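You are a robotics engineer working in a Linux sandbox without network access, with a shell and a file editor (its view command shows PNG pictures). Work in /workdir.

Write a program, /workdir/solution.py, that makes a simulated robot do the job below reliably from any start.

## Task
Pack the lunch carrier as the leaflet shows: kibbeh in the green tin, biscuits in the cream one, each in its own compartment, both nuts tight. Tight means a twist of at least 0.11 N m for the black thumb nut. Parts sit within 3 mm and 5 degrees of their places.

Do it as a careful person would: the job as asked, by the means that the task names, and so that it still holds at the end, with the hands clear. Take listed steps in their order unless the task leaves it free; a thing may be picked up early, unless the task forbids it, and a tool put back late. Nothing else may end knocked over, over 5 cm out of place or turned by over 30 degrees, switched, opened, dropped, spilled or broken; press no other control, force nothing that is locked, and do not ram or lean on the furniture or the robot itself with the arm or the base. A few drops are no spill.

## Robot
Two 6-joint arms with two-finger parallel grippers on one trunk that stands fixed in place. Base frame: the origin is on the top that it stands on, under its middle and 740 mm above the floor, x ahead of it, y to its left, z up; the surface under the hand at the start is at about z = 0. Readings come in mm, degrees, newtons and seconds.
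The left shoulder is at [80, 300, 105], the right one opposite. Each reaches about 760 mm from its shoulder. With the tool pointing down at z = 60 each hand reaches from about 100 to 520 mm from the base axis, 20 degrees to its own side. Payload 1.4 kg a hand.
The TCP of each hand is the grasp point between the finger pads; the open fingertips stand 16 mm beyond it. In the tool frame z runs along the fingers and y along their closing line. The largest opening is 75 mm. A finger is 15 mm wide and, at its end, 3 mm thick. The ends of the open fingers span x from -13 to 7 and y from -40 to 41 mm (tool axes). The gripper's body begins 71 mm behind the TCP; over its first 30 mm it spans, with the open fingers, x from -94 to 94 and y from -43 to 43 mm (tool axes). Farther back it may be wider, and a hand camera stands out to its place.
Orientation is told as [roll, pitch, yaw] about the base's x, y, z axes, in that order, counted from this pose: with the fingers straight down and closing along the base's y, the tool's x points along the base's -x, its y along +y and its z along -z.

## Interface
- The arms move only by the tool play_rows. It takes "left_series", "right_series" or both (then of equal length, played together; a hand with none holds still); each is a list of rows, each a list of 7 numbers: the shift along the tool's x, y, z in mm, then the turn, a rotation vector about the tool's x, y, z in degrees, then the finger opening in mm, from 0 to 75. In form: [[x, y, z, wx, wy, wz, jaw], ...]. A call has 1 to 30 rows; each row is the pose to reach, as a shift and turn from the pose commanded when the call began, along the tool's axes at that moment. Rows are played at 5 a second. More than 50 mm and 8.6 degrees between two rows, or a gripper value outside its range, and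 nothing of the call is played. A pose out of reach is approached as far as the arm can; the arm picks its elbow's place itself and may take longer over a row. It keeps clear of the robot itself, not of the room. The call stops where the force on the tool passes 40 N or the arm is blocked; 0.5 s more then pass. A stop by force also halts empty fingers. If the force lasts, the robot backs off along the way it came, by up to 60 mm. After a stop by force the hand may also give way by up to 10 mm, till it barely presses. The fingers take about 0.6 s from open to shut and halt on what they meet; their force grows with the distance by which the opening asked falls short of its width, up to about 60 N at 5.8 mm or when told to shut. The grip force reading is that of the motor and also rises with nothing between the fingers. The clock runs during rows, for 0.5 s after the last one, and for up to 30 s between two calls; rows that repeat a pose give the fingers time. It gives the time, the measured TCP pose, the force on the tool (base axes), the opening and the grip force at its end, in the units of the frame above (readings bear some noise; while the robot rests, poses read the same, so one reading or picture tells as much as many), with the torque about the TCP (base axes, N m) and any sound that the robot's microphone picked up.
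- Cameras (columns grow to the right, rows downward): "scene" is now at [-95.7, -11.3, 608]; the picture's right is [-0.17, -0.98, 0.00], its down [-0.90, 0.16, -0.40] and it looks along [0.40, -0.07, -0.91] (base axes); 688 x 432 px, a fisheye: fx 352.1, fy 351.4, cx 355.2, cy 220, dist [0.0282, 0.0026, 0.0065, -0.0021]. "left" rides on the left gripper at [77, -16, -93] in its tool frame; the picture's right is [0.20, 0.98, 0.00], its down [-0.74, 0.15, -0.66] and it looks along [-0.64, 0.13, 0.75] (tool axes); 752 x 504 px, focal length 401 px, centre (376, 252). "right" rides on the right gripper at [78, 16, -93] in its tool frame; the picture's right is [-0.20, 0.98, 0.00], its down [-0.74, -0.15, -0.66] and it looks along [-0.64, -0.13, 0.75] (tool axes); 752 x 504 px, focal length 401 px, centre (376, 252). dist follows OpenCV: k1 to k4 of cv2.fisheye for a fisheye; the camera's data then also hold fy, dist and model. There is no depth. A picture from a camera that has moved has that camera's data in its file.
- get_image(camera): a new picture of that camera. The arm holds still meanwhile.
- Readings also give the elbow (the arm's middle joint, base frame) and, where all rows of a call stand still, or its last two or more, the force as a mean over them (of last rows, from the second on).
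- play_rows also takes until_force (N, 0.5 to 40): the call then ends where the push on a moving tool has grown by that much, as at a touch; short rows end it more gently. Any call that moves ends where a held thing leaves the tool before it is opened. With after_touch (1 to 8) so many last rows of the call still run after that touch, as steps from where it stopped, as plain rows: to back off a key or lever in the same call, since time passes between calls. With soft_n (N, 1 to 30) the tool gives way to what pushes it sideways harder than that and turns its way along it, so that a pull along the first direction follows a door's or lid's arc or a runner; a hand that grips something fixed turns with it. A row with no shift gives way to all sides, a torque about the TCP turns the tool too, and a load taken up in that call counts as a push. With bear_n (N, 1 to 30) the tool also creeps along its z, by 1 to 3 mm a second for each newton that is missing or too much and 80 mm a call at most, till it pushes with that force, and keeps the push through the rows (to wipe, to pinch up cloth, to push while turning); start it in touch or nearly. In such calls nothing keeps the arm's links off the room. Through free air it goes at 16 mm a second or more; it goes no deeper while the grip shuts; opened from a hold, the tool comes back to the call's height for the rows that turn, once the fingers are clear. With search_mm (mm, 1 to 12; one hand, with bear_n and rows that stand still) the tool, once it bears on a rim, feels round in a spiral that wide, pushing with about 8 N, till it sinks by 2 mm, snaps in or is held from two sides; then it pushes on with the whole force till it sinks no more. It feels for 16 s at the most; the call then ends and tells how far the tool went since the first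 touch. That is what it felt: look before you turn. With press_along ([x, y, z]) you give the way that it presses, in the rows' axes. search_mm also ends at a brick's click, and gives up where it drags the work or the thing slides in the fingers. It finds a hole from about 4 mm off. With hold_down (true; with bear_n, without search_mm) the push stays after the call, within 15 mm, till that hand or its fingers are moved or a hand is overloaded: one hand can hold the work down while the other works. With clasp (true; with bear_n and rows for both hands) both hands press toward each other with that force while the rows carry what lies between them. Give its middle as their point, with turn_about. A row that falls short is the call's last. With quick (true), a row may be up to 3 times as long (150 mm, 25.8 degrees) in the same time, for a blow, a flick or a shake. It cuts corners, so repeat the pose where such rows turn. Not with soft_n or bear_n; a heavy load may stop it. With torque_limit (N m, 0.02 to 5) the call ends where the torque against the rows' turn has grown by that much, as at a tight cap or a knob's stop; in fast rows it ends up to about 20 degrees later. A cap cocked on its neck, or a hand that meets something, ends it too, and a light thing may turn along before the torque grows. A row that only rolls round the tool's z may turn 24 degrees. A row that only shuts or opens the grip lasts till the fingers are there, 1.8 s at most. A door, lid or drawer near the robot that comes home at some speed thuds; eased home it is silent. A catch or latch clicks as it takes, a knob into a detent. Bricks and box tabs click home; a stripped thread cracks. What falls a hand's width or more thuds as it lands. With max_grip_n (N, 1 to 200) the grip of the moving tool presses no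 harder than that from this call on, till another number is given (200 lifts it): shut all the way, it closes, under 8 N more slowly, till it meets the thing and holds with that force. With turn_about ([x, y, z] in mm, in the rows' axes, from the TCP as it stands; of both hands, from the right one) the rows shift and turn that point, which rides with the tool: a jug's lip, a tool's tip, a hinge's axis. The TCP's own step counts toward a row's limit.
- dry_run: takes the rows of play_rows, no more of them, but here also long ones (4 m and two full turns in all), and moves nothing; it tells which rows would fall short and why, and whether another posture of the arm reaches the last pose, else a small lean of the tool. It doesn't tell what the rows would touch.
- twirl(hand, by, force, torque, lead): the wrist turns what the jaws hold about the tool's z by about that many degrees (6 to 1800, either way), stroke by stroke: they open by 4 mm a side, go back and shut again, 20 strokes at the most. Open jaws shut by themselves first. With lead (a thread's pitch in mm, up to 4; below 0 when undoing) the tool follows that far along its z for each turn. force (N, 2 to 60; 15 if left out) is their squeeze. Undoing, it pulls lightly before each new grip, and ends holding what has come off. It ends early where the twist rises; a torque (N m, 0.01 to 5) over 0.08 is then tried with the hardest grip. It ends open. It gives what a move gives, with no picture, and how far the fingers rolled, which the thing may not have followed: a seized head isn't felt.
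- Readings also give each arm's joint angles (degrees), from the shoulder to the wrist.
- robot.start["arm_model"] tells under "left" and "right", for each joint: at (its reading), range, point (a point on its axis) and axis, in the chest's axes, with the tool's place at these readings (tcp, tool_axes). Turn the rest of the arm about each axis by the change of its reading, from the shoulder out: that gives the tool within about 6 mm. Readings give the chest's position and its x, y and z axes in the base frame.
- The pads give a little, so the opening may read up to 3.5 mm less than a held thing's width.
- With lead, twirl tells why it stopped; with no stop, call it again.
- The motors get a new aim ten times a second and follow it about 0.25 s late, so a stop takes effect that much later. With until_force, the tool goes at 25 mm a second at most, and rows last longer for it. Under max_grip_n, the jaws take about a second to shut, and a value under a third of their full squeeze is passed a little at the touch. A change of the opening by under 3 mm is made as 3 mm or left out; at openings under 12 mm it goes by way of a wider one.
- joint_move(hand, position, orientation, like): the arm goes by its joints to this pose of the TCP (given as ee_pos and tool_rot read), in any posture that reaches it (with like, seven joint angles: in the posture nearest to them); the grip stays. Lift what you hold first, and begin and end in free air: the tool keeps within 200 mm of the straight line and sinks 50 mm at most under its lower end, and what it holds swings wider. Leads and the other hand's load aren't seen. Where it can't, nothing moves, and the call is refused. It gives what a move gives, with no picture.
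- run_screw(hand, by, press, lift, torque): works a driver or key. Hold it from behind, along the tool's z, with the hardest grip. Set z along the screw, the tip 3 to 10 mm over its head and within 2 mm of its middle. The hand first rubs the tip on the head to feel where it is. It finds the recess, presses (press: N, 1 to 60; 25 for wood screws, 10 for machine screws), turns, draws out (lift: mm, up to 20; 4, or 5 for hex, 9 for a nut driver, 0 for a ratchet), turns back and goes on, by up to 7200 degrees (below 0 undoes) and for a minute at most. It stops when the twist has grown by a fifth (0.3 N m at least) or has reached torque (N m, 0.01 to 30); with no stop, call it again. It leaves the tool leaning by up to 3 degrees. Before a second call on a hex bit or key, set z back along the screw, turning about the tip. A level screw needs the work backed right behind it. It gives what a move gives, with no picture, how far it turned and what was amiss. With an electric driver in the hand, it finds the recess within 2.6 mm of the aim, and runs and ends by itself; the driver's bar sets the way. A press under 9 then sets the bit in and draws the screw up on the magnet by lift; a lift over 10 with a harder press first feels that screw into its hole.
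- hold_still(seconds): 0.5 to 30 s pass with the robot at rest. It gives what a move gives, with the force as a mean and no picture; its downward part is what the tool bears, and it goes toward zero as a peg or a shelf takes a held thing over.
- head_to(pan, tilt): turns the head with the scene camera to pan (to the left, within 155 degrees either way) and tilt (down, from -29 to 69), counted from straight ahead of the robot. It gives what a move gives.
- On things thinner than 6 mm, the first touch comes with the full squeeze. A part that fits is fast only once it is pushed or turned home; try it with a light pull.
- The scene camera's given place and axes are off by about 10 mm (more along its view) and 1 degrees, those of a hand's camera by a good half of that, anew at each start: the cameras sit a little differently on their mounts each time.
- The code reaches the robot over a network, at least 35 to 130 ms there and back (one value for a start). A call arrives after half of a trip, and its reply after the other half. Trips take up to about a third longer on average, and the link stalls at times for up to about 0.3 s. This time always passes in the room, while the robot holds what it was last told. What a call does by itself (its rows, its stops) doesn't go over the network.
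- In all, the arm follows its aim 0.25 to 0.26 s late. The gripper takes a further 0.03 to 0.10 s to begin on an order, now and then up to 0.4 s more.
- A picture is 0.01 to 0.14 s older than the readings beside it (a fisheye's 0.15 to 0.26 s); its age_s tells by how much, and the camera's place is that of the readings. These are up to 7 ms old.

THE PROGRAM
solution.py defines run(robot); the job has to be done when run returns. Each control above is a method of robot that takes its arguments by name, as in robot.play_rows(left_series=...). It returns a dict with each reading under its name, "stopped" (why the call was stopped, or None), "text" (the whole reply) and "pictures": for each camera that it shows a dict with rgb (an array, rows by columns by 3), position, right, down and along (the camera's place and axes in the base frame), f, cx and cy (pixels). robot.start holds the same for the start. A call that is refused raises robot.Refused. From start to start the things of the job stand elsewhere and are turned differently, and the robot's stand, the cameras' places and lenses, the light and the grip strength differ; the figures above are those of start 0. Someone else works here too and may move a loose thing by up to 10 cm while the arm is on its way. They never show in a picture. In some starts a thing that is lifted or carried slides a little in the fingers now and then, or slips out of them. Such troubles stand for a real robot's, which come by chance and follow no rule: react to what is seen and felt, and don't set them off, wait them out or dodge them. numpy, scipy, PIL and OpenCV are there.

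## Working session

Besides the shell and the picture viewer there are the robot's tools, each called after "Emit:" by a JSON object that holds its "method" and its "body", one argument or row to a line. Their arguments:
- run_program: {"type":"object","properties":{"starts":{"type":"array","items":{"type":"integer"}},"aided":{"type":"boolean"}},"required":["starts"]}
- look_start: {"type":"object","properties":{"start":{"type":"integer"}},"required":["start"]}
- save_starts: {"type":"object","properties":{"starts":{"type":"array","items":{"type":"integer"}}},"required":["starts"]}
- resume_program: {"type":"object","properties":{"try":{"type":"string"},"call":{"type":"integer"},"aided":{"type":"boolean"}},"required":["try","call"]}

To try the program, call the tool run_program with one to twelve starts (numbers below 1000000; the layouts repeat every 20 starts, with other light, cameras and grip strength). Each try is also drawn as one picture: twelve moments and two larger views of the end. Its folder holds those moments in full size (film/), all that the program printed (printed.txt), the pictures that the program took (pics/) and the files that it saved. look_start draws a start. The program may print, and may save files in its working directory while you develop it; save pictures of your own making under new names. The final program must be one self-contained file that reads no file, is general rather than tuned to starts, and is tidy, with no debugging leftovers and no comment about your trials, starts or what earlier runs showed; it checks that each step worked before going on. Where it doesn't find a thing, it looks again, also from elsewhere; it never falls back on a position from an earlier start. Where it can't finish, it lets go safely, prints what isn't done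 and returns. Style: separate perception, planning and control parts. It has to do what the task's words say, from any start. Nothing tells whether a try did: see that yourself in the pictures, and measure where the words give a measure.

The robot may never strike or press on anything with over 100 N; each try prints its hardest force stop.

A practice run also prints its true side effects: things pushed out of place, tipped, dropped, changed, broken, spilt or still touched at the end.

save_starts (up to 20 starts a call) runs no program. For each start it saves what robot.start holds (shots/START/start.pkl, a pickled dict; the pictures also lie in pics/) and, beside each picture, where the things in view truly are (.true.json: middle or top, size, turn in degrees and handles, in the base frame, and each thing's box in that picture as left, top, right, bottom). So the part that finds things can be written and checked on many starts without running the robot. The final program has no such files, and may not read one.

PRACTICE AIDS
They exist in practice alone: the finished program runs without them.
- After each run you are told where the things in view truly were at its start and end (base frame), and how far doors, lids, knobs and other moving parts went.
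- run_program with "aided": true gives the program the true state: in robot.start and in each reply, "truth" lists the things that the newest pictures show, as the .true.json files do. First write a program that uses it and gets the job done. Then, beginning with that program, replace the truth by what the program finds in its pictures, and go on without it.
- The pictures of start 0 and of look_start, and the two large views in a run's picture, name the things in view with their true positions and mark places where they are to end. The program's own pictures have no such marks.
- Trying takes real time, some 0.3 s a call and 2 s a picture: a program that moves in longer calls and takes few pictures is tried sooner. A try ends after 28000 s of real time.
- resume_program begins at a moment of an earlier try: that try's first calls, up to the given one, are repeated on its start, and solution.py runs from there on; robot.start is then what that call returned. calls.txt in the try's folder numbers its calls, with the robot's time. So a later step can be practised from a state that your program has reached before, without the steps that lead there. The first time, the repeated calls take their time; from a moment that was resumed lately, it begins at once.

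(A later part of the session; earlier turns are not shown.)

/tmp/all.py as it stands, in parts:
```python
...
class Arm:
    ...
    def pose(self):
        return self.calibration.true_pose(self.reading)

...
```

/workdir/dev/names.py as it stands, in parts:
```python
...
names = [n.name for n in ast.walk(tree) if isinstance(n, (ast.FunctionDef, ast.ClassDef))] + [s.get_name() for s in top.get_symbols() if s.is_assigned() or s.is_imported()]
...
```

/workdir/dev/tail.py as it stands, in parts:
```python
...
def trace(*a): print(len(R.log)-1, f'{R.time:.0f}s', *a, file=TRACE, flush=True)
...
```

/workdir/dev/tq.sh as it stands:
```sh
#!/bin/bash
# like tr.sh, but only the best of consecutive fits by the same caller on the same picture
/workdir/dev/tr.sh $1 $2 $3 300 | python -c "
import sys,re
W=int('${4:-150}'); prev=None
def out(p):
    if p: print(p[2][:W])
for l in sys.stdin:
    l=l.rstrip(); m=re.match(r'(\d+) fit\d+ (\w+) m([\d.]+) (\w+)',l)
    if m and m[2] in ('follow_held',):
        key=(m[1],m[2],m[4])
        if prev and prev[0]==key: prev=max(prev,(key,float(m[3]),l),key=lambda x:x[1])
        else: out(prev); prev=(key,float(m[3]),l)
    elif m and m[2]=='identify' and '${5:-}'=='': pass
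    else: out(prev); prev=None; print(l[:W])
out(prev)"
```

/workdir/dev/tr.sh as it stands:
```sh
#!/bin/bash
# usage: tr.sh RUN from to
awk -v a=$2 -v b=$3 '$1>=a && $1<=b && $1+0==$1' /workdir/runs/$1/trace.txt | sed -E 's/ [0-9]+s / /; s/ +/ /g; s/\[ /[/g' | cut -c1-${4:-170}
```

Emit:
{"method": "run_program", "body": {
  "starts": [56,58],
  "aided": true
}}

```text
start 56: the program ran to its end; ended at 1682 s after 1362 calls; force stops 0; side effects: none; picture: runs/039_start56/film.png
truly, at the start (base frame, mm): lunch carrier frame middle [211.0, -46.0, 56.0], turned 101.0 degrees; enamel tin middle [224.0, 200.0, 28.0], turned -90.0 degrees; enamel tin middle [375.0, 184.0, 28.0], turned -95.0 degrees; kibbeh ball middle [187.0, -208.0, 21.0], turned -90.0 degrees; maamoul biscuit middle [187.0, -273.0, 21.0], turned -90.0 degrees; kibbeh ball middle [257.0, -208.0, 21.0], turned -90.0 degrees; maamoul biscuit middle [257.0, -273.0, 21.0], turned -90.0 degrees; kibbeh ball middle [360.0, -216.0, 21.0], turned 58.0 degrees; maamoul biscuit middle [327.0, -273.0, 21.0], turned -90.0 degrees; kibbeh ball middle [398.0, -68.0, 13.0], turned -86.0 degrees; maamoul biscuit middle [397.0, -273.0, 21.0], turned -90.0 degrees; carrier lid middle [365.0, -425.0, 22.0], turned 6.0 degrees; carrying handle middle [265.0, -383.0, 35.0], turned -90.0 degrees; black thumb nut middle [199.0, -319.0, 18.0], turned -2.0 degrees; black thumb nut middle [114.0, -230.0, 10.0], turned -96.0 degrees; pastry board middle [295.0, -328.0, 4.0], turned -90.0 degrees
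truly, at the end (base frame, mm): lunch carrier frame middle [211.0, -46.0, 56.0], turned 101.0 degrees; enamel tin middle [212.0, -46.0, 28.0], turned 101.0 degrees; enamel tin middle [212.0, -47.0, 68.0], turned -79.0 degrees; kibbeh ball middle [187.0, -208.0, 21.0], turned -90.0 degrees; kibbeh ball middle [258.0, -205.0, 21.0], turned -98.0 degrees; kibbeh ball middle [360.0, -216.0, 21.0], turned 58.0 degrees; kibbeh ball middle [398.0, -68.0, 13.0], turned -86.0 degrees; carrier lid middle [211.0, -47.0, 96.0], turned 61.0 degrees; carrying handle middle [212.0, -47.0, 119.0], turned 101.0 degrees; black thumb nut middle [226.0, -122.0, 113.0], turned -3.0 degrees; black thumb nut middle [114.0, -230.0, 10.0], turned -96.0 degrees; yellow t-shirt middle [260.0, 467.0, 36.0], its own corners (two of the hem, then the upper outer ends) [[191.0, 473.0, 1.0], [254.0, 462.0, 1.0], [317.0, 406.0, 12.0], [201.0, 523.0, 4.0]], the middle of its top edge [346.0, 464.0, 2.0], 17% lying open; pastry board middle [295.0, -328.0, 4.0], turned -90.0 degrees; napkin middle [285.0, -588.0, 17.0], its own corners [[278.0, -556.0, 1.0], [365.0, -584.0, 1.0], [290.0, -513.0, 27.0], [166.0, -535.0, 2.0]], 25% lying open; tin board middle [300.0, 200.0, 4.0], turned -90.0 degrees
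Stopped right hand out of reach, approached as far as the arm can: row 3 (row 3: the arm would meet the robot's body; short by 3.0 mm and 0.0 degrees) ['4 x kibbeh not packed', '1 x nut not packed', 'nuts not tightened']

start 58: the program ran to its end; ended at 1424 s after 1213 calls; force stops 0; side effects: none; picture: runs/039_start58/film.png
truly, at the start (base frame, mm): lunch carrier frame middle [347.0, 126.0, 56.0], turned 164.0 degrees; enamel tin middle [274.0, 350.0, 28.0], turned -90.0 degrees; enamel tin middle [513.0, 400.0, 27.0], turned 3.0 degrees; kibbeh ball middle [153.0, -33.0, 13.0], turned 145.0 degrees; maamoul biscuit middle [237.0, -123.0, 21.0], turned -90.0 degrees; kibbeh ball middle [307.0, -58.0, 21.0], turned -90.0 degrees; maamoul biscuit middle [307.0, -123.0, 21.0], turned -90.0 degrees; kibbeh ball middle [377.0, -58.0, 21.0], turned -90.0 degrees; maamoul biscuit middle [377.0, -123.0, 21.0], turned -90.0 degrees; kibbeh ball middle [443.0, -32.0, 21.0], turned 87.0 degrees; maamoul biscuit middle [465.0, -118.0, 21.0], turned 41.0 degrees; carrier lid middle [497.0, -251.0, 22.0], turned -77.0 degrees; carrying handle middle [315.0, -233.0, 35.0], turned -90.0 degrees; black thumb nut middle [264.0, -212.0, 18.0], turned 176.0 degrees; black thumb nut middle [197.0, -241.0, 18.0], turned 42.0 degrees; tin board middle [350.0, 350.0, 4.0], turned -90.0 degrees
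truly, at the end (base frame, mm): lunch carrier frame middle [347.0, 127.0, 56.0], turned 164.0 degrees; enamel tin middle [346.0, 127.0, 28.0], turned 164.0 degrees; enamel tin middle [348.0, 127.0, 68.0], turned -16.0 degrees; kibbeh ball middle [153.0, -33.0, 13.0], turned 145.0 degrees; kibbeh ball middle [307.0, -58.0, 21.0], turned -90.0 degrees; kibbeh ball middle [377.0, -58.0, 21.0], turned -90.0 degrees; kibbeh ball middle [443.0, -32.0, 21.0], turned 87.0 degrees; carrier lid middle [347.0, 128.0, 96.0], turned -4.0 degrees; carrying handle middle [347.0, 127.0, 119.0], turned -16.0 degrees; black thumb nut middle [272.0, 148.0, 113.0], turned -163.0 degrees; black thumb nut middle [422.0, 105.0, 113.0], turned 75.0 degrees; napkin middle [335.0, -438.0, 17.0], its own corners [[328.0, -406.0, 1.0], [415.0, -434.0, 1.0], [340.0, -363.0, 27.0], [216.0, -385.0, 2.0]], 25% lying open; tin board middle [350.0, 350.0, 4.0], turned -90.0 degrees; yellow t-shirt middle [310.0, 617.0, 36.0], its own corners (two of the hem, then the upper outer ends) [[241.0, 623.0, 1.0], [304.0, 612.0, 1.0], [367.0, 556.0, 12.0], [251.0, 673.0, 4.0]], the middle of its top edge [396.0, 614.0, 2.0], 17% lying open
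done
```

```bash
cd /workdir; for r in 039_start56 039_start58; do echo == $r; grep -E "extra grip|grip jaw|TROUBLE|ERROR|!!|observer|cross_check|insert|ROUND|END|accept" runs/$r/trace.txt | sed -E 's/ [0-9]+s / /; s/ +/ /g; s/\[ /[/g' | cut -c1-150 | grep -v "extra grip" | head -110; done
```

```text
== 039_start56
79 grip jaw0 gap2.3 f59.9
132 insert True [-0. 1.2 73. ]
136 accept True [0.2 1.4 1.8 0.3 0.3 -0.2]
160 grip jaw0 gap2.1 f59.9
197 insert True [-1.8 -1.3 33. ]
201 accept True [0.1 -1.5 1. 0.4 -0.6 -0.2]
244 !! {'stopped': 'stopped in row 1 (right hand): the held thing left the tool; the commanded pose is now the measured one'}
288 grip jaw32.080000000000005 gap32.2 f3.2
317 insert True [0.3 0.1 45.2]
321 accept True [0. 0. 0.4 1.8 -0.5 -0. ]
413 grip jaw31.98 gap32.2 f3.3
443 insert True [-1.1 -0.5 46.3]
447 accept True [0. 0. 1.7 2.5 1.1 -0. ]
539 grip jaw31.98 gap32.2 f4.2
543 !! {'stopped': 'stopped in row 15 (right hand): the held thing left the tool; the commanded pose is now the measured one'}
543 TROUBLE seat Halt('stopped in row 15 (right hand): the held thing left the tool; the commanded pose is now the measured one')
602 grip jaw34.88 gap34.6 f1.5
631 insert True [1.1 -0.4 46. ]
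635 accept True [0. 0. 0.3 1.3 0.4 0. ]
727 grip jaw31.98 gap32.2 f4.6
832 grip jaw32.18 gap32.2 f3.0
860 insert True [-0.2 -1.3 45.2]
864 accept True [0. 0. -0.7 1. -1.9 -0.3]
882 grip jaw0 gap20.8 f60.0
901 insert True [0.3 0.4 13.9]
905 accept True [0.5 -0.4 1.2 0.9 -1.2 -0.2]
921 grip jaw0 gap14.8 f60.4
927 call_observer left at[377.3 23.4 182.2] holder[211.7 -45.1 176.1] q[17.4 28.8 83.9 75.6 27.5 99.3]
931 cross_check rel[2.2 0.4 34.6 -0. 0.2 0.6] frame y-80.4
931 fit306 cross_check m0.69 frame err[-0.3 1.7 -1.5] y0.1 t0.3/0 lid err[1.1 1.5 -1.7] t1.2/2
931 fit307 cross_check m0.79 handle err[0.6 1.8 -1.5] y-0.2 t0.8/1
931 cross_check True rel[-0.9 -1.2 34.2 0.1 0.1 -0.2] frame y-79.4
938 cross_check rel[0.9 0.1 32.4 1. -1.1 0.4] frame y-79.8
938 fit317 cross_check m0.73 frame err[-0.2 1.6 -2.1] y0.1 t0.8/0 lid err[1. 1.7 -1.8] t1.2/2
938 fit318 cross_check m0.79 handle err[1.6 1.7 -2.2] y-0.8 t0.5/1
938 cross_check True rel[-0.5 -0.5 30.7 0.5 0. 0.3] frame y-79.6
952 cross_check rel[1.6 0.7 13.1 0.8 -0.5 -0.2] frame y-79.6
952 fit323 cross_check m0.73 frame err[-0.3 1.5 -2.4] y0.2 t0.7/0 lid err[0.7 1.4 -2. ] t1.2/2
952 fit324 cross_check m0.79 handle err[1. 1.3 -2. ] y-0.3 t1.1/0
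952 cross_check True rel[-0. 0.2 11.5 0.2 0.6 -0.4] frame y-79.2
958 insert True [-0. 0.2 11.5]
962 accept True [0.4 -0.2 1.4 1.5 -0.9 -0.7]
963 ROUND DONE 0
982 grip jaw0 gap14.8 f59.8
1018 grip jaw0 gap14.8 f60.1
1024 call_observer right at[42.8 -133.2 162.5] holder[212.2 -44.5 174.8] q[123.8 -23.5 117.2 80.6 126.2 31.9]
1028 cross_check rel[-2.8 -1.3 33.7 -0.3 1.5 0.1] frame y-78.6
1028 fit361 cross_check m0.75 frame err[1.5 2.2 0. ] y0.5 t0.6/0 lid err[1.4 1.1 0.3] t0.9/1
1028 fit362 cross_check m0.75 handle err[1.4 1.8 -0.5] y0.6 t0.8/0
1028 fit363 cross_check m0.48 handle err[-0.3 -0.1 -2.3] y1.4 t3.5/0
1028 fit364 cross_check m0.54 handle err[3.9 3.2 -4.2] y0.9 t1.6/0
1028 fit365 cross_check m0.41 handle err[1.8 -0.2 -5.2] y-0.3 t6.4/0
1028 fit366 cross_check m0.47 handle err[0.8 2.1 -1.5] y1.2 t6.1/0
1028 cross_check True rel[-0.9 -0.9 32.7 0.2 0.2 0.2] frame y-78.7
1034 cross_check rel[-1.5 -1.5 31.4 -0.2 0.8 -0.5] frame y-78.6
1034 fit376 cross_check m0.75 frame err[1.8 2.5 -0.2] y0.5 t0.6/0 lid err[1.7 1.2 0.2] t0.9/1
1034 fit377 cross_check m0.76 handle err[1. 1.5 -0.2] y-0.1 t0.1/1
1034 cross_check True rel[0.5 -1.5 30. -0.1 -0.5 -0.4] frame y-78.6
1047 cross_check rel[1.4 1. 13.5 -0.7 -0.1 -0.5] frame y-78.7
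1047 fit387 cross_check m0.77 frame err[1.8 2.6 -0.2] y0.5 t0.7/0 lid err[1.8 1.4 0.1] t0.8/1
1047 fit388 cross_check m0.75 handle err[1.6 0.8 -0.2] y-0.8 t0.7/0
1047 fit389 cross_check m0.64 handle err[4.1 2.8 0.3] y-0.3 t2.9/0
1047 fit390 cross_check m0.53 handle err[3.6 3.5 1.6] y-0.6 t2.4/0
1047 fit391 cross_check m0.49 handle err[3.8 2.9 1.8] y0.6 t7.1/0
1047 fit392 cross_check m0.44 handle err[0.5 1.7 0.9] y-0.4 t5.6/0
1047 cross_check True rel[0.8 0.8 13. -0.8 -0.2 -1. ] frame y-78.3
1054 insert True [0.8 0.8 13. ]
1058 accept True [0.5 0.3 0.1 0.5 -0.3 -0.4]
1059 ROUND DONE 1
1078 grip jaw0 gap14.6 f59.9
1113 grip jaw0 gap14.8 f59.6
1118 call_observer right at[104.9 -207.1 157.3] holder[213.3 -42.6 177.7] q[73.5 -61.3 129.2 79.6 108.4 53.8]
1122 cross_check rel[-5.6 0.6 34.8 -0.1 1.4 0.4] frame y-78.4
1122 fit423 cross_check m0.73 frame err[2. -0.7 -3. ] y-0.3 t0.6/0 lid err[2.7 -1.1 -2.9] t1.2/1
1122 fit424 cross_check m0.74 handle err[3. -0.2 -3.5] y-0.9 t0.8/1
1122 fit425 cross_check m0.53 handle err[2.7 -1.5 -6. ] y-0.9 t2.2/1
1122 fit426 cross_check m0.52 handle err[6.1 3.2 -2.1] y-0.5 t2.5/1
1122 fit427 cross_check m0.36 handle err[1.9 -4.1 -7.8] y-0.4 t6.8/1
1122 fit428 cross_check m0.48 handle err[2.1 -0.7 -5.6] y-1.1 t6.1/1
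1122 cross_check True rel[-3.1 1. 33.8 1.3 -0.2 0.8] frame y-78.9
1128 cross_check rel[-0.3 -1. 30.1 -0.1 0.2 -0.9] frame y-78.6
1128 fit438 cross_check m0.73 frame err[2. -0.2 -3.2] y-0.3 t0.6/0 lid err[2.8 -0.7 -2.9] t1.1/1
1128 fit439 cross_check m0.75 handle err[2.3 -0.1 -3.2] y-0.9 t0.7/1
1128 fit440 cross_check m0.54 handle err[1.7 -1.9 -5.7] y-1.6 t2.1/1
1128 fit441 cross_check m0.54 handle err[6.6 3.7 -2.5] y-1.2 t2.7/1
1128 fit442 cross_check m0.41 handle err[2.4 -0.3 -2.3] y-1.6 t4.7/1
1128 fit443 cross_check m0.48 handle err[1.1 -0.1 -4. ] y-0.3 t8.2/1
1128 cross_check True rel[0.7 -1.3 28.9 0. -0.1 -0.4] frame y-79.1
1141 cross_check rel[-1.2 0.6 15. -0.2 0.9 -0. ] frame y-79.0
1141 fit453 cross_check m0.72 frame err[1.9 -0.2 -3.1] y-0.3 t0.6/0 lid err[2.7 -0.6 -2.9] t1.1/1
1141 fit454 cross_check m0.76 handle err[2.8 0.5 -2.7] y-1.1 t1.3/1
1141 cross_check True rel[1. 0.3 13.7 -0.6 -0.2 -0.8] frame y-78.5
1148 insert True [1. 0.3 13.7]
1152 accept True [1. -0.5 0.9 -1.2 -0.7 -0.4]
1153 ROUND DONE 2
1171 grip jaw0 gap14.6 f60.0
1206 grip jaw0 gap14.8 f60.1
1212 call_observer right at[42.4 -131.8 163.2] holder[215.2 -47.1 175.5] q[123.7 -22.7 116.6 81. 126.5 33. ]
1216 cross_check rel[-0.7 1.5 33.8 0.7 0.9 -1.1] frame y-78.3
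1216 fit485 cross_check m0.78 frame err[1.7 1.7 0.2] y0.2 t0.8/0 lid err[1.9 1.7 -0.7] t0.7/0
1216 fit486 cross_check m0.75 handle err[1.7 1.3 -0.3] y-0.2 t0.3/1
1216 fit487 cross_check m0.50 handle err[3.3 1.1 -3.3] y-0.6 t2.6/1
1216 fit488 cross_check m0.51 handle err[4.1 3.9 1.3] y-0.5 t2.1/1
1216 fit489 cross_check m0.39 handle err[2.6 0. -5. ] y-1.3 t5.7/1
1216 fit490 cross_check m0.43 handle err[4.9 5.4 3. ] y-1.2 t5.3/1
1216 cross_check True rel[1.3 0.8 32.5 -0. -0.5 -0.3] frame y-79.1
1222 cross_check rel[-0.6 0.9 31.2 0.3 0.2 -0.3] frame y-78.9
1222 fit500 cross_check m0.78 frame err[1.8 1.9 0.2] y0.0 t0.9/0 lid err[1.7 1.7 -0.7] t0.7/0
1222 fit501 cross_check m0.74 handle err[1.7 0.4 0.1] y-0.9 t0.6/0
1222 fit502 cross_check m0.58 handle err[4.3 2.8 1.3] y0.6 t3.9/0
== 039_start58
62 TROUBLE advance Trouble('the green tin has moved')
67 TROUBLE advance Trouble('the green tin is not where it was')
91 grip jaw0 gap2.0 f51.3
143 insert True [0.1 -0.5 74.1]
147 accept True [-1. -0.3 0.4 -0.5 0.3 -0. ]
171 grip jaw0 gap2.0 f52.5
177 call_observer right at[292.4 -56.6 154.3] holder[323.3 133.4 127.1] q[41. -10.3 111.9 51.6 64.9 -90.2]
181 cross_check rel[-3.8 -2.8 104.5 -1.4 -0. -180. ] frame y-15.9
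181 fit200 cross_check m0.66 frame err[-1. 2.9 -1.2] y1.2 t0.8/0 green tin err[-1.4 1.7 -1.1] y1.4 t0.8/0
181 fit201 cross_check m0.75 cream tin err[-1.1 -0.2 -0.1] y0.7 t0.9/0
181 fit202 cross_check m0.60 cream tin err[-1. 1.5 -1.5] y0.2 t0.6/0
181 fit203 cross_check m0.59 cream tin err[-1. 0.7 -0.7] y1.3 t2.2/0
181 fit204 cross_check m0.37 cream tin err[-0.3 -1.1 -6.7] y-2.3 t4.9/0
181 fit205 cross_check m0.45 cream tin err[-3.6 -3.3 1.4] y-2.7 t5.4/0
181 cross_check True rel[-3.5 -4.7 103.6 0.7 -0.6 179.5] frame y-15.5
187 cross_check rel[-0.6 2.5 99. -0.9 -0. -179.6] frame y-15.5
187 fit215 cross_check m0.67 frame err[-1. 2.3 -1.1] y1.2 t0.8/0 green tin err[-1.4 1.1 -0.9] y1.3 t0.8/0
187 fit216 cross_check m0.70 cream tin err[-1.5 0.5 -0.2] y1.1 t0.6/0
187 fit217 cross_check m0.63 cream tin err[-1.5 1. -1.5] y0.6 t0.7/0
187 fit218 cross_check m0.59 cream tin err[-1.4 0.8 -0.7] y-0.1 t1.8/0
187 fit219 cross_check m0.46 cream tin err[-1.4 1.1 -3.2] y-0.1 t3.1/0
187 fit220 cross_check m0.45 cream tin err[-2.6 -0.2 0.2] y-5.8 t4.7/0
187 cross_check True rel[-0.2 1.1 98.6 0.3 -0.5 179.9] frame y-15.3
195 insert False [-0.2 1.1 50.6]
200 cross_check rel[-3.3 4.3 101.8 -1.7 -0.1 -179.8] frame y-15.5
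200 fit230 cross_check m0.66 frame err[-0.8 2.4 -1.2] y1.2 t0.8/0 green tin err[-1.3 1.2 -0.9] y1.2 t0.8/0
200 fit231 cross_check m0.75 cream tin err[-1.3 0.3 -0.5] y1.2 t1.1/1
200 fit232 cross_check m0.70 cream tin err[-1.2 0.7 -0.9] y0.4 t0.7/1
200 fit233 cross_check m0.67 cream tin err[-1.2 0.3 -0.5] y1.0 t1.5/1
200 fit234 cross_check m0.37 cream tin err[-0.3 -0.5 -6. ] y-2.7 t5.0/1
200 fit235 cross_check m0.44 cream tin err[-6.6 2.5 -0.2] y-3.6 t6.2/1
200 cross_check True rel[-2.7 2.6 101.4 -1.4 0.6 -180. ] frame y-15.5
208 cross_check rel[-0. 1.7 100. -0.4 -0.6 -179.4] frame y-15.8
208 fit245 cross_check m0.66 frame err[-0.7 2.4 -1.3] y1.4 t0.9/0 green tin err[-1.2 1.1 -1. ] y1.4 t0.9/0
208 fit246 cross_check m0.73 cream tin err[-1.1 -0.4 -0.3] y0.1 t0.7/0
208 fit247 cross_check m0.61 cream tin err[-1. 0.7 -1.2] y-1.9 t0.8/0
208 fit248 cross_check m0.60 cream tin err[-0.8 0.6 -0.9] y1.5 t1.2/0
208 fit249 cross_check m0.41 cream tin err[-0.8 -0.9 -4.1] y-1.4 t4.6/0
208 fit250 cross_check m0.48 cream tin err[-9.9 0.1 0.7] y-2.7 t5.6/0
208 cross_check True rel[0.2 0.2 99.7 -0.2 -0.1 179.7] frame y-15.2
221 cross_check rel[-0.2 -0.3 84. 0. -0.3 -179.7] frame y-15.3
221 fit260 cross_check m0.61 frame err[-0.4 2.4 -2.9] y1.8 t0.8/0 green tin err[-0.7 1.9 -2.7] y1.9 t1.0/0
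221 fit261 cross_check m0.70 cream tin err[-0.8 0.4 -0.4] y0.9 t0.3/1
221 fit262 cross_check m0.69 cream tin err[-0.7 1.4 -1.2] y-0.8 t0.7/1
221 fit263 cross_check m0.70 cream tin err[-0.8 0.4 -0.3] y1.0 t0.5/1
221 fit264 cross_check m0.58 cream tin err[-0.6 1.4 -1.9] y0.6 t1.8/1
221 fit265 cross_check m0.48 cream tin err[-6.6 0.3 1.1] y-4.1 t4.9/1
221 cross_check True rel[-0.2 -0.7 83.3 -0.3 1.5 178.9] frame y-14.2
236 insert True [-0.2 -0.7 35.3]
240 accept True [0.1 -0.9 0.9 -0.3 0.2 0. ]
328 grip jaw32.78 gap32.6 f1.8
361 insert True [0.2 -0. 46. ]
365 accept True [0. 0. -1.2 -0.1 -1.6 -0.1]
451 grip jaw32.18 gap32.4 f3.2
479 insert True [-0.4 -0.7 45.2]
483 accept True [0. 0. -0. -3.1 1.4 -0.1]
576 grip jaw32.18 gap32.4 f3.3
605 insert True [-0.2 -0.8 43.5]
609 accept True [0. 0. 2.2 1.6 0.9 0. ]
691 grip jaw33.580000000000005 gap33.6 f1.8
719 insert True [-0.1 -0.2 45.5]
723 accept True [0. 0. -1.1 0.3 0.6 -0. ]
741 grip jaw0 gap20.8 f51.9
759 insert True [0.9 -0.3 13.6]
763 accept True [-0.1 0.6 1.1 0.1 0. 0.2]
783 grip jaw0 gap15.0 f51.7
788 call_observer right at[289.9 -45. 168.9] holder[343.3 130.2 175.5] q[31.9 5.7 94.3 60.6 61.2 24.4]
792 cross_check rel[-3. -0.9 32. -0.4 0.3 0.7] frame y-16.1
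792 fit425 cross_check m0.72 frame err[-1.6 0.8 -1.3] y1.3 t1.1/0 lid err[-1. 1.6 -1.6] t0.7/0
792 fit426 cross_check m0.73 handle err[-0.3 0.3 -1.4] y1.6 t2.2/0
792 fit427 cross_check m0.55 handle err[1.7 2.7 -0.6] y1.0 t3.5/0
792 fit428 cross_check m0.49 handle err[-1.1 0.8 0.8] y0.5 t1.5/0
792 fit429 cross_check m0.48 handle err[-0.6 -1.7 -1.9] y0.6 t7.1/0
792 fit430 cross_check m0.39 handle err[-1.9 2.2 3.7] y0.9 t6.0/0
792 cross_check True rel[-2.7 -0.9 32.1 -1.4 0.1 0.2] frame y-15.4
798 cross_check rel[-1.3 1.8 29.9 1.1 0.1 -0.3] frame y-15.4
798 fit440 cross_check m0.73 frame err[-1.4 0.8 -1.2] y1.4 t1.1/0 lid err[-0.9 1.7 -1.6] t0.6/0
798 fit441 cross_check m0.72 handle err[-0.5 0.7 -1.5] y1.0 t1.2/1
798 fit442 cross_check m0.51 handle err[2.6 4.4 -1. ] y1.0 t4.6/1
798 fit443 cross_check m0.52 handle err[1.2 3.6 -1.3] y0.7 t4.4/1
798 fit444 cross_check m0.39 handle err[-0.5 3.5 3.6] y-0.1 t6.7/1
798 fit445 cross_check m0.41 handle err[-1.8 6.4 3.8] y0.1 t7.2/1
798 cross_check True rel[-0.1 0.7 30. -0.5 -0.2 -0.5] frame y-15.1
811 cross_check rel[-3. 0.3 11.8 1.9 0.4 -0.4] frame y-14.9
811 fit455 cross_check m0.70 frame err[-1.4 0.8 -1.3] y1.0 t1.0/0 lid err[-0.8 1.9 -1.6] t0.4/0
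811 fit456 cross_check m0.77 handle err[-0.7 1.3 -2.4] y0.8 t1.2/2
811 cross_check True rel[-1. -0. 11.4 0.7 0.2 -0.2] frame y-15.0
817 insert True [-1. -0. 11.4]
821 accept True [0.6 0. -0.4 -0.8 0. -0.5]
822 ROUND DONE 0
840 grip jaw0 gap14.8 f52.0
875 grip jaw0 gap14.8 f51.9
880 call_observer right at[241.5 -31.3 136.2] holder[344.7 129.3 177. ] q[40.2 -16. 127. 29.4 69.8 48.1]
884 cross_check rel[-1.6 -1.7 33.7 -0.6 0.1 0.5] frame y-15.1
884 fit494 cross_check m0.70 frame err[-1.6 1.8 0.2] y1.1 t0.8/0 lid err[-0.8 1.5 0.2] t0.9/0
884 fit495 cross_check m0.71 handle err[-0.4 1. -0.8] y1.3 t0.7/1
884 fit496 cross_check m0.51 handle err[-0.1 2.4 1.6] y0.3 t2.7/1
884 fit497 cross_check m0.52 handle err[3. 5. -0.1] y0.5 t2.3/1
884 fit498 cross_check m0.41 handle err[0. 0.5 -2.2] y0.2 t6.5/1
884 fit499 cross_check m0.44 handle err[-0.3 4.5 3.8] y1.1 t5.9/1
884 cross_check True rel[-1.3 -1.5 31.9 -0.6 -0.5 0.4] frame y-14.9
892 cross_check rel[-0.7 0.4 31.1 0.1 0.7 0.1] frame y-14.9
892 fit502 cross_check m0.70 frame err[-1.8 2.2 0.5] y1.7 t0.6/0 lid err[-0.9 1.7 0.2] t0.9/0
892 fit503 cross_check m0.72 handle err[-1.1 0.9 -0.3] y1.8 t1.0/0
892 fit504 cross_check m0.55 handle err[2. 3.5 1.4] y2.2 t3.5/0
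892 fit505 cross_check m0.55 handle err[2. 4.7 0.6] y1.6 t4.0/0
892 fit506 cross_check m0.42 handle err[-1.4 -1.3 -1.5] y1.1 t6.7/0
892 fit507 cross_check m0.45 handle err[-2. 3.6 4.5] y0.9 t5.5/0
892 cross_check True rel[-0.2 0.2 29.2 -0.1 0.3 -0. ] frame y-14.7
905 cross_check rel[0. 0.6 13.7 0.4 0.3 -0.2] frame y-14.8
```

```bash
cd /workdir; cat > dev/brief.sh <<'E'
#!/bin/bash
# usage: brief.sh RUNPREFIX [w] : troubles, stops and failed insertions of each try
for d in /workdir/runs/$1*; do echo "== $(basename $d) inserts ok $(grep -c 'insert True' $d/trace.txt) $(grep END $d/trace.txt)"
grep -E "TROUBLE|ERROR|!!|call_observer None|cross_check False|insert False|accept False|FAILURE|Traceback| rub | search" $d/trace.txt | grep -v "torque" | sed -E "s/ [0-9]+s / /; s/ +/ /g; s/\[ /[/g; s/; the commanded pose.*//; s/approached as far as the arm can//" | cut -c1-${2:-130}; done
E
chmod +x dev/brief.sh; dev/brief.sh 039; grep -h "extra grip" runs/039*/trace.txt | awk '{printf "%s/%.2f/%s/%s ", $5,$6,$7,$8}'; echo; dev/tq.sh 039_start56 1250 1362 170 | head -70
```

```text
== 039_start56 inserts ok 12 1362 1682s END real 2292s cpu 230s
244 !! {'stopped': 'stopped in row 1 (right hand): the held thing left the tool
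543 !! {'stopped': 'stopped in row 15 (right hand): the held thing left the tool
543 TROUBLE seat Halt('stopped in row 15 (right hand): the held thing left the tool
1294 !! {'right hand out of reach, ': "row 3 (row 3: the arm would meet the robot's body; short by 6.0 mm and 1.0 degrees)"}
1294 TROUBLE advance Halt("right hand out of reach, : row 3 (row 3: the arm would meet the robot's body; short by 6.0 mm and 1.0 d
1300 !! {'right hand out of reach, ': "row 3 (row 3: the arm would meet the robot's body; short by 3.0 mm and 0.0 degrees)"}
1300 TROUBLE advance Halt("right hand out of reach, : row 3 (row 3: the arm would meet the robot's body; short by 3.0 mm and 0.0 d
1306 !! {'right hand out of reach, ': "row 3 (row 3: the arm would meet the robot's body; short by 5.0 mm and 0.0 degrees)"}
1306 TROUBLE advance Halt("right hand out of reach, : row 3 (row 3: the arm would meet the robot's body; short by 5.0 mm and 0.0 d
1312 !! {'right hand out of reach, ': "row 3 (row 3: the arm would meet the robot's body; short by 6.0 mm and 0.0 degrees)"}
1312 TROUBLE advance Halt("right hand out of reach, : row 3 (row 3: the arm would meet the robot's body; short by 6.0 mm and 0.0 d
1318 !! {'right hand out of reach, ': "row 3 (row 3: the arm would meet the robot's body; short by 5.0 mm and 0.0 degrees)"}
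1318 TROUBLE advance Halt("right hand out of reach, : row 3 (row 3: the arm would meet the robot's body; short by 5.0 mm and 0.0 d
1324 !! {'right hand out of reach, ': "row 3 (row 3: the arm would meet the robot's body; short by 6.0 mm and 0.0 degrees)"}
1324 TROUBLE advance Halt("right hand out of reach, : row 3 (row 3: the arm would meet the robot's body; short by 6.0 mm and 0.0 d
1330 !! {'right hand out of reach, ': "row 3 (row 3: the arm would meet the robot's body; short by 3.0 mm and 0.0 degrees)"}
1330 TROUBLE advance Halt("right hand out of reach, : row 3 (row 3: the arm would meet the robot's body; short by 3.0 mm and 0.0 d
1336 !! {'right hand out of reach, ': "row 3 (row 3: the arm would meet the robot's body; short by 4.0 mm and 0.0 degrees)"}
1336 TROUBLE advance Halt("right hand out of reach, : row 3 (row 3: the arm would meet the robot's body; short by 4.0 mm and 0.0 d
1342 !! {'right hand out of reach, ': "row 3 (row 3: the arm would meet the robot's body; short by 6.0 mm and 0.0 degrees)"}
1342 TROUBLE advance Halt("right hand out of reach, : row 3 (row 3: the arm would meet the robot's body; short by 6.0 mm and 0.0 d
1348 !! {'right hand out of reach, ': "row 3 (row 3: the arm would meet the robot's body; short by 3.0 mm and 0.0 degrees)"}
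1348 TROUBLE advance Halt("right hand out of reach, : row 3 (row 3: the arm would meet the robot's body; short by 3.0 mm and 0.0 d
1354 !! {'right hand out of reach, ': "row 3 (row 3: the arm would meet the robot's body; short by 5.0 mm and 0.0 degrees)"}
1354 TROUBLE advance Halt("right hand out of reach, : row 3 (row 3: the arm would meet the robot's body; short by 5.0 mm and 0.0 d
1360 !! {'right hand out of reach, ': "row 3 (row 3: the arm would meet the robot's body; short by 3.0 mm and 0.0 degrees)"}
1360 TROUBLE advance Halt("right hand out of reach, : row 3 (row 3: the arm would meet the robot's body; short by 3.0 mm and 0.0 d
1362 FAILURE right hand out of reach, : row 3 (row 3: the arm would meet the robot's body; short by 3.0 mm and 0.0 degrees)
== 039_start58 inserts ok 13 1213 1424s END real 2031s cpu 235s
62 TROUBLE advance Trouble('the green tin has moved')
67 TROUBLE advance Trouble('the green tin is not where it was')
195 insert False [-0.2 1.1 50.6]
1096 insert False [-1.6 -0.4 10.5]
True/32.28/32.5/2.7 True/32.78/32.5/1.6 True/31.88/32.2/4.2 True/32.58/32.5/2.0 True/32.58/32.5/3.0 True/32.08/32.5/4.4 True/32.98/34.1/8.8 True/34.48/34.6/2.5 True/32.18/32.5/3.0 True/31.98/32.2/4.1 True/32.48/32.5/2.7 True/32.88/32.8/1.7 True/32.48/32.4/2.1 True/32.08/32.4/2.9 True/32.08/32.4/3.4 True/32.78/32.8/1.5 True/32.38/32.6/2.8 True/32.18/32.4/3.9 True/32.98/33.2/3.4 True/32.98/33.2/3.7 
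1251 fit522 examine m0.89 nut err[-0.1 0.4 -2.2] t0.2/0
1251 choose right lean15 cost2.6 at[198.9 -318.6 15.8]
1254 fit526 examine m0.91 nut err[0. 0.7 -1.8] t0.5/0
1261 descend left 1.1 err[-0. -0.2 1.1 -0. -0.1 0. ]
1262 grip jaw0 gap24.2 f59.9
1265 fit527 follow_held m0.91 nut err[0.5 -0.2 -0.8] t0.7/0
1265 seat [78. 0. 103.9] heading120
1268 fit528 follow_held m0.91 nut err[1.7 1.5 -0.9] t0.3/1
1268 fit529 measure m0.78 frame err[2.3 1.9 -0.5] y-0.2 t0.7/0 handle err[1.6 1.6 0.2] y-1.0 t0.5/0
1272 descend left -0.5 err[0. -0.6 -0.5 -0.1 -0.1 0.3]
1274 fit530 follow_held m0.92 nut err[1.5 1.1 -1.2] t0.6/0
1274 fit531 measure m0.78 frame err[2.6 2. -0.5] y-0.2 t0.7/0 handle err[1.7 1.4 0.3] y-1.0 t0.6/0
1283 descend left 0.6 err[-0.5 -0.1 0.6 -0. 0.1 0.2]
1285 fit532 follow_held m0.86 nut err[2. 0.6 -1.2] t0.9/0
1285 fit533 measure m0.76 frame err[2.9 1.8 -0.3] y-0.3 t0.6/0 handle err[1.7 1.2 0.6] y-0.3 t0.8/0
1285 insert True [-0. -0.8 0.5]
1289 fit534 measure m0.78 frame err[2.6 1.2 -0.5] y-0.3 t0.6/0 nut err[2.5 0.1 -0.8] t0.6/0
1289 accept True [0. -0. 0. -0. -0. 0.1]
1290 advance nut
1290 choose right lean30 cost6.7 at[112.6 -229.3 12.5]
1293 fit535 examine m0.92 nut err[-0.1 0.5 0.8] t2.6/0
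1293 fit536 follow m0.99 kibbeh err[-0.3 0.3 -0.5] t0.7/0
1293 choose right lean30 cost6.1 at[113.9 -229.5 10.8]
1294 !! {'right hand out of reach, approached as far as the arm can': "row 3 (row 3: the arm would meet the robot's body; short by 6.0 mm and 1.0 degrees)"}
1294 TROUBLE advance Halt("right hand out of reach, approached as far as the arm can: row 3 (row 3: the arm would meet the robot's body; short by 6.0 mm and 1.0 degrees)"
1294 recover Halt("right hand out of reach, approached as far as the arm can: row 3 (row 3: the arm would meet the robot's body; short by 6.0 mm and 1.0 degrees)")
1296 take_stock kibbeh err[-3.6 0.8 3.4] t0.3/0; kibbeh err[1.8 -0.2 -3.3] t0.0/0; kibbeh err[-0.3 0.3 -0.5] t0.0/0; kibbeh err[1. 1.2 -2.1] t0.0/0; nut err[-0.1 0.5 0.8]
1296 advance nut
1296 choose right lean30 cost8.5 at[113.9 -229.5 10.8]
1299 fit538 examine m0.93 nut err[-0.2 0.8 0.9] t1.4/0
1299 fit539 follow m0.98 kibbeh err[-0.4 0.7 -0.5] t0.7/0
1299 choose right lean30 cost8.1 at[113.8 -229.2 10.9]
1300 !! {'right hand out of reach, approached as far as the arm can': "row 3 (row 3: the arm would meet the robot's body; short by 3.0 mm and 0.0 degrees)"}
1300 TROUBLE advance Halt("right hand out of reach, approached as far as the arm can: row 3 (row 3: the arm would meet the robot's body; short by 3.0 mm and 0.0 degrees)"
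1300 recover Halt("right hand out of reach, approached as far as the arm can: row 3 (row 3: the arm would meet the robot's body; short by 3.0 mm and 0.0 degrees)")
1302 take_stock kibbeh err[-3.6 0.8 3.4] t0.3/0; kibbeh err[1.8 -0.2 -3.3] t0.0/0; kibbeh err[-0.4 0.7 -0.5] t0.0/0; kibbeh err[1. 1.2 -2.1] t0.0/0; nut err[-0.2 0.8 0.9]
1302 advance nut
1302 choose right lean30 cost10.5 at[113.8 -229.2 10.9]
1305 fit541 examine m0.93 nut err[-0.4 0.8 0.9] t1.7/0
1305 fit542 follow m0.98 kibbeh err[-0.5 0.7 -0.5] t0.6/0
1305 choose right lean30 cost10.1 at[113.6 -229.2 10.9]
1306 !! {'right hand out of reach, approached as far as the arm can': "row 3 (row 3: the arm would meet the robot's body; short by 5.0 mm and 0.0 degrees)"}
1306 TROUBLE advance Halt("right hand out of reach, approached as far as the arm can: row 3 (row 3: the arm would meet the robot's body; short by 5.0 mm and 0.0 degrees)"
1306 recover Halt("right hand out of reach, approached as far as the arm can: row 3 (row 3: the arm would meet the robot's body; short by 5.0 mm and 0.0 degrees)")
1308 take_stock kibbeh err[-3.6 0.8 3.4] t0.3/0; kibbeh err[1.8 -0.2 -3.3] t0.0/0; kibbeh err[-0.5 0.7 -0.5] t0.0/0; kibbeh err[1. 1.2 -2.1] t0.0/0; nut err[-0.4 0.8 0.9]
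1308 advance nut
1308 choose right lean30 cost12.5 at[113.6 -229.2 10.9]
1311 fit544 examine m0.92 nut err[-0.5 0.7 1. ] t1.8/0
1311 fit545 follow m0.98 kibbeh err[-0.7 0.6 -0.5] t0.7/0
1311 choose right lean30 cost12.1 at[113.5 -229.3 11. ]
1312 !! {'right hand out of reach, approached as far as the arm can': "row 3 (row 3: the arm would meet the robot's body; short by 6.0 mm and 0.0 degrees)"}
1312 TROUBLE advance Halt("right hand out of reach, approached as far as the arm can: row 3 (row 3: the arm would meet the robot's body; short by 6.0 mm and 0.0 degrees)"
1312 recover Halt("right hand out of reach, approached as far as the arm can: row 3 (row 3: the arm would meet the robot's body; short by 6.0 mm and 0.0 degrees)")
1314 take_stock kibbeh err[-3.6 0.8 3.4] t0.3/0; kibbeh err[1.8 -0.2 -3.3] t0.0/0; kibbeh err[-0.7 0.6 -0.5] t0.0/0; kibbeh err[1. 1.2 -2.1] t0.0/0; nut err[-0.5 0.7 1. ]
1314 advance nut
1314 choose right lean30 cost14.5 at[113.5 -229.3 11. ]
1317 fit547 examine m0.93 nut err[-0.5 0.8 0.7] t1.8/0
1317 fit548 follow m0.98 kibbeh err[-0.7 0.7 -0.7] t0.7/0
1317 choose right lean30 cost14.1 at[113.5 -229.2 10.7]
1318 !! {'right hand out of reach, approached as far as the arm can': "row 3 (row 3: the arm would meet the robot's body; short by 5.0 mm and 0.0 degrees)"}
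1318 TROUBLE advance Halt("right hand out of reach, approached as far as the arm can: row 3 (row 3: the arm would meet the robot's body; short by 5.0 mm and 0.0 degrees)"
1318 recover Halt("right hand out of reach, approached as far as the arm can: row 3 (row 3: the arm would meet the robot's body; short by 5.0 mm and 0.0 degrees)")
1320 take_stock kibbeh err[-3.6 0.8 3.4] t0.3/0; kibbeh err[1.8 -0.2 -3.3] t0.0/0; kibbeh err[-0.7 0.7 -0.7] t0.0/0; kibbeh err[1. 1.2 -2.1] t0.0/0; nut err[-0.5 0.8 0.7]
1320 advance nut
1320 choose right lean30 cost16.5 at[113.5 -229.2 10.7]
1323 fit550 examine m0.93 nut err[-0.3 0.8 0.8] t1.8/0
1323 fit551 follow m0.98 kibbeh err[-0.4 0.6 -0.5] t0.7/0
1323 choose right lean30 cost16.1 at[113.7 -229.2 10.8]
1324 !! {'right hand out of reach, approached as far as the arm can': "row 3 (row 3: the arm would meet the robot's body; short by 6.0 mm and 0.0 degrees)"}
1324 TROUBLE advance Halt("right hand out of reach, approached as far as the arm can: row 3 (row 3: the arm would meet the robot's body; short by 6.0 mm and 0.0 degrees)"
```

```bash
cd /workdir
cat dev/plantest.py; sed -n 1,191p src/a_geometry.py | grep -n "class Kinematics" ; sed -n '/^class Kinematics/,$p' src/a_geometry.py
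```

```text
exec(open('/workdir/dev/dataset.py').read())
H={'frame':56,'green tin':20,'cream tin':20,'lid':14,'handle':27,'nut':9.5,'kibbeh':13,'biscuit':13}
EXTRA={3:[(155,-346,9.5)],7:[],11:[(150,-400,9.5)],19:[(186,-408,9.5)]}
def true_scene(s):
    _,pic,tr=next(start_pics([s])); sc=Scene()
    for k in KINDS:
        for t in truth_of(k,tr):
            R=about_z(t['yaw'])@about_y(t['tilt'] if k.small else 0)
            if k is KIBBEH and t['tilt']>100: R=R@about_y(180)
            sc.add(Thing(k,pose_of(R,np.array(t['centre'])-R@[0,0,H[k.name]])))
    for p in EXTRA.get(s%20,[]):
        if sc.lacking(NUT)>0: sc.add(Thing(NUT,upright(np.array(p)-[0,0,9.5])))
    pic.blockers=pic.blockers[:2]; o=Overhead(pic); sc.map_clutter(o)
    sc.clutter=sc.clutter[(sc.clutter[:,0]>440)&(sc.clutter[:,2]!=55)]
    o.wooden|=(np.abs(o.PLACES[...,1])<450)&(o.PLACES[...,0]<450)
    return sc
def desc(T,side):
    k=Kinematics(side); q=k.solve(T); return f'lean{np.degrees(np.arcsin(-T[2,0]))*1:.0f} m{k.margin(q):.0f}'
FAIL=[]
for s in map(int,sys.argv[1:]):
    sc=true_scene(s); cal={x:Calibration(x) for x in SIDES}; P=Planner(sc,cal); out=[]; t0=time.time(); J={x:PARKED for x in SIDES}
    def go(side,T,gap,load=None,without=None):
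        q0=J[side]; q=cal[side].joints_for(T); r=P.room(side,without).route(J[side],q,gap,load); J[side]=q
        if r is None: out.append('NOROUTE'); FAIL.append((s,side,q0,q,gap,load,P.room(side,without)))
    for seat in sc.carrier.seats:
        kind=seat.kind
        for n in range(5):
            if not sc.loose_ones(kind): out.append('MISSING'); break
            pk=P.next_pick(sc.loose_ones(kind),J)
            if pk is None: out.append(f'{kind.name[:3]}:NONE'); sc.loose.remove(sc.loose_ones(kind)[0]); break
            other=SIDES[pk.side=='left']; J[other]=PARKED; h=HANDLING[kind]
            way=way_to(pk.thing,pk.grasp); go(pk.side,way[0],h.opening); J[pk.side]=cal[pk.side].joints_for(way[1]); hold=inverse(pk.grasp)
            c,ch=P.seating(pk.side,kind,hold)
            if ch:
                w=way_into(sc.carrier.frame,*ch,hold); go(pk.side,w[0],h.release,(kind.shape,hold),pk.thing)
                out.append(f'{kind.name[:3]}:{pk.side[0].upper()}{180-tilt_of(way[2]):.0f}({pk.cost:.1f})'); sc.loose.remove(pk.thing); ch[0].thing=pk.thing; sc.carrier.loosen(); J[pk.side]=cal[pk.side].joints_for(w[0]); break
            pose=P.stopover(pk.side,pk.thing,hold)[1]; go(pk.side,shift(z=45)@pose@pk.grasp,h.release,(kind.shape,hold),pk.thing)
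            tl=tilt_of(pose); m=apply(pose,kind.shape.middle); out.append(f'{kind.name[:3]}:{pk.side[0].upper()}->({m[0]:.0f},{m[1]:.0f},t{tl:.0f})')
            pk.thing.pose=resting(kind,m,0 if tl<45 else 90,yaw_of(pose) if tl<45 else bearing(pose[:3,2]),kind.shape.lowest(pose)-1).pose
    for seat in sc.carrier.seats[-2:]:
        if seat.thing:
            th=P.threading(seat.thing); out.append('NOTHREAD' if th is None else f'thr:{th.side[0].upper()}{180-tilt_of(th.grasp):.0f}x{len(th.yaws)}({th.cost:.1f})')
    print(s,f'{time.time()-t0:.0f}s',' '.join(out),flush=True)
134:class Kinematics:
class Kinematics:
    """One arm's chain: turntable, three joints in a plane, a sideways wrist joint and the roll."""

    UPPER_ARM, FOREARM, WRIST_LINK, ELBOW_BEND, SHOULDER_OFFSET = 264.0, 252.3, 74.0, 13.76, 20.0
    WRIST_TO_TCP = np.array([44.0, 0.0, 166.2])
    LOW = np.array([-148.0, -88.0, 24.0, -88.0, 2.0, -118.0])
    HIGH = np.array([173.0, 118.0, 175.0, 88.0, 178.0, 118.0])

    def __init__(self, side):
        self.sign = 1 if side == "left" else -1
        self.base = np.array([60.0, 300.0 * self.sign, 105.0])

    def joint_places(self, joints):
        """Shoulder, elbow, forearm's end and wrist centre."""
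        slopes = np.radians(np.cumsum(joints[1:4]) - [0, self.ELBOW_BEND, 0])
        links = np.array([self.UPPER_ARM, self.FOREARM, self.WRIST_LINK])
        out = self.SHOULDER_OFFSET + np.concatenate([[0], np.cumsum(links * np.sin(slopes))])
        up = np.concatenate([[0], np.cumsum(links * np.cos(slopes))])
        azimuth = np.radians(-self.sign * joints[0])
        return self.base + np.stack([out * np.cos(azimuth), out * np.sin(azimuth), up], 1)

    def forward(self, joints):
        turn = (about_z(-self.sign * joints[0]) @ about_y(np.sum(joints[1:4]) - 180)
                @ about_x(self.sign * (joints[4] - 90)) @ about_z(self.sign * joints[5]) @ TOOL_DOWN)
        return pose_of(turn, self.joint_places(joints)[3] + turn @ self.WRIST_TO_TCP)

    def solve(self, pose):
        """Joint angles for a tool pose, or None if it is too far; the limits are not checked."""
        wrist = pose[:3, 3] - pose[:3, :3] @ self.WRIST_TO_TCP - self.base
        azimuth = bearing(wrist)
        local = about_z(-azimuth) @ pose[:3, :3]
        sideways = np.degrees(np.arcsin(np.clip(local[1, 2], -1, 1)))
        slope = np.degrees(np.arctan2(local[0, 2], local[2, 2])) % 360
        out = np.hypot(*wrist[:2]) - self.SHOULDER_OFFSET - self.WRIST_LINK * np.sin(np.radians(slope))
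        up = wrist[2] - self.WRIST_LINK * np.cos(np.radians(slope))
        cosine = ((out ** 2 + up ** 2 - self.UPPER_ARM ** 2 - self.FOREARM ** 2)
                  / (2 * self.UPPER_ARM * self.FOREARM))
        if abs(cosine) > 1:
            return None
        bend = np.arccos(cosine)
        shoulder = np.degrees(np.arctan2(out, up) - np.arctan2(self.FOREARM * np.sin(bend),
                                                               self.UPPER_ARM + self.FOREARM * cosine))
        elbow = np.degrees(bend) + self.ELBOW_BEND
        roll = bearing(((about_y(slope - 180) @ about_x(sideways)).T @ local @ TOOL_DOWN)[:, 0])
        return np.array([-self.sign * azimuth, shoulder, elbow, slope - shoulder - elbow,
                         90 + self.sign * sideways, self.sign * roll])

    def margin(self, joints):
        """How far the nearest joint is from its limit; below zero when out of reach."""
        if joints is None:
            return -99.0
        return float(min(np.min(joints - self.LOW), np.min(self.HIGH - joints)))


def nominal_camera_mount(side):
    """Pose of a hand camera (x right, y down, z along its view) in the tool frame, as designed."""
    swing = about_z(-11.73 if side == "left" else 11.73)
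    return pose_of(swing @ about_y(-41.0) @ about_z(90.0), swing @ [79.15, 0.0, -93.5])
```

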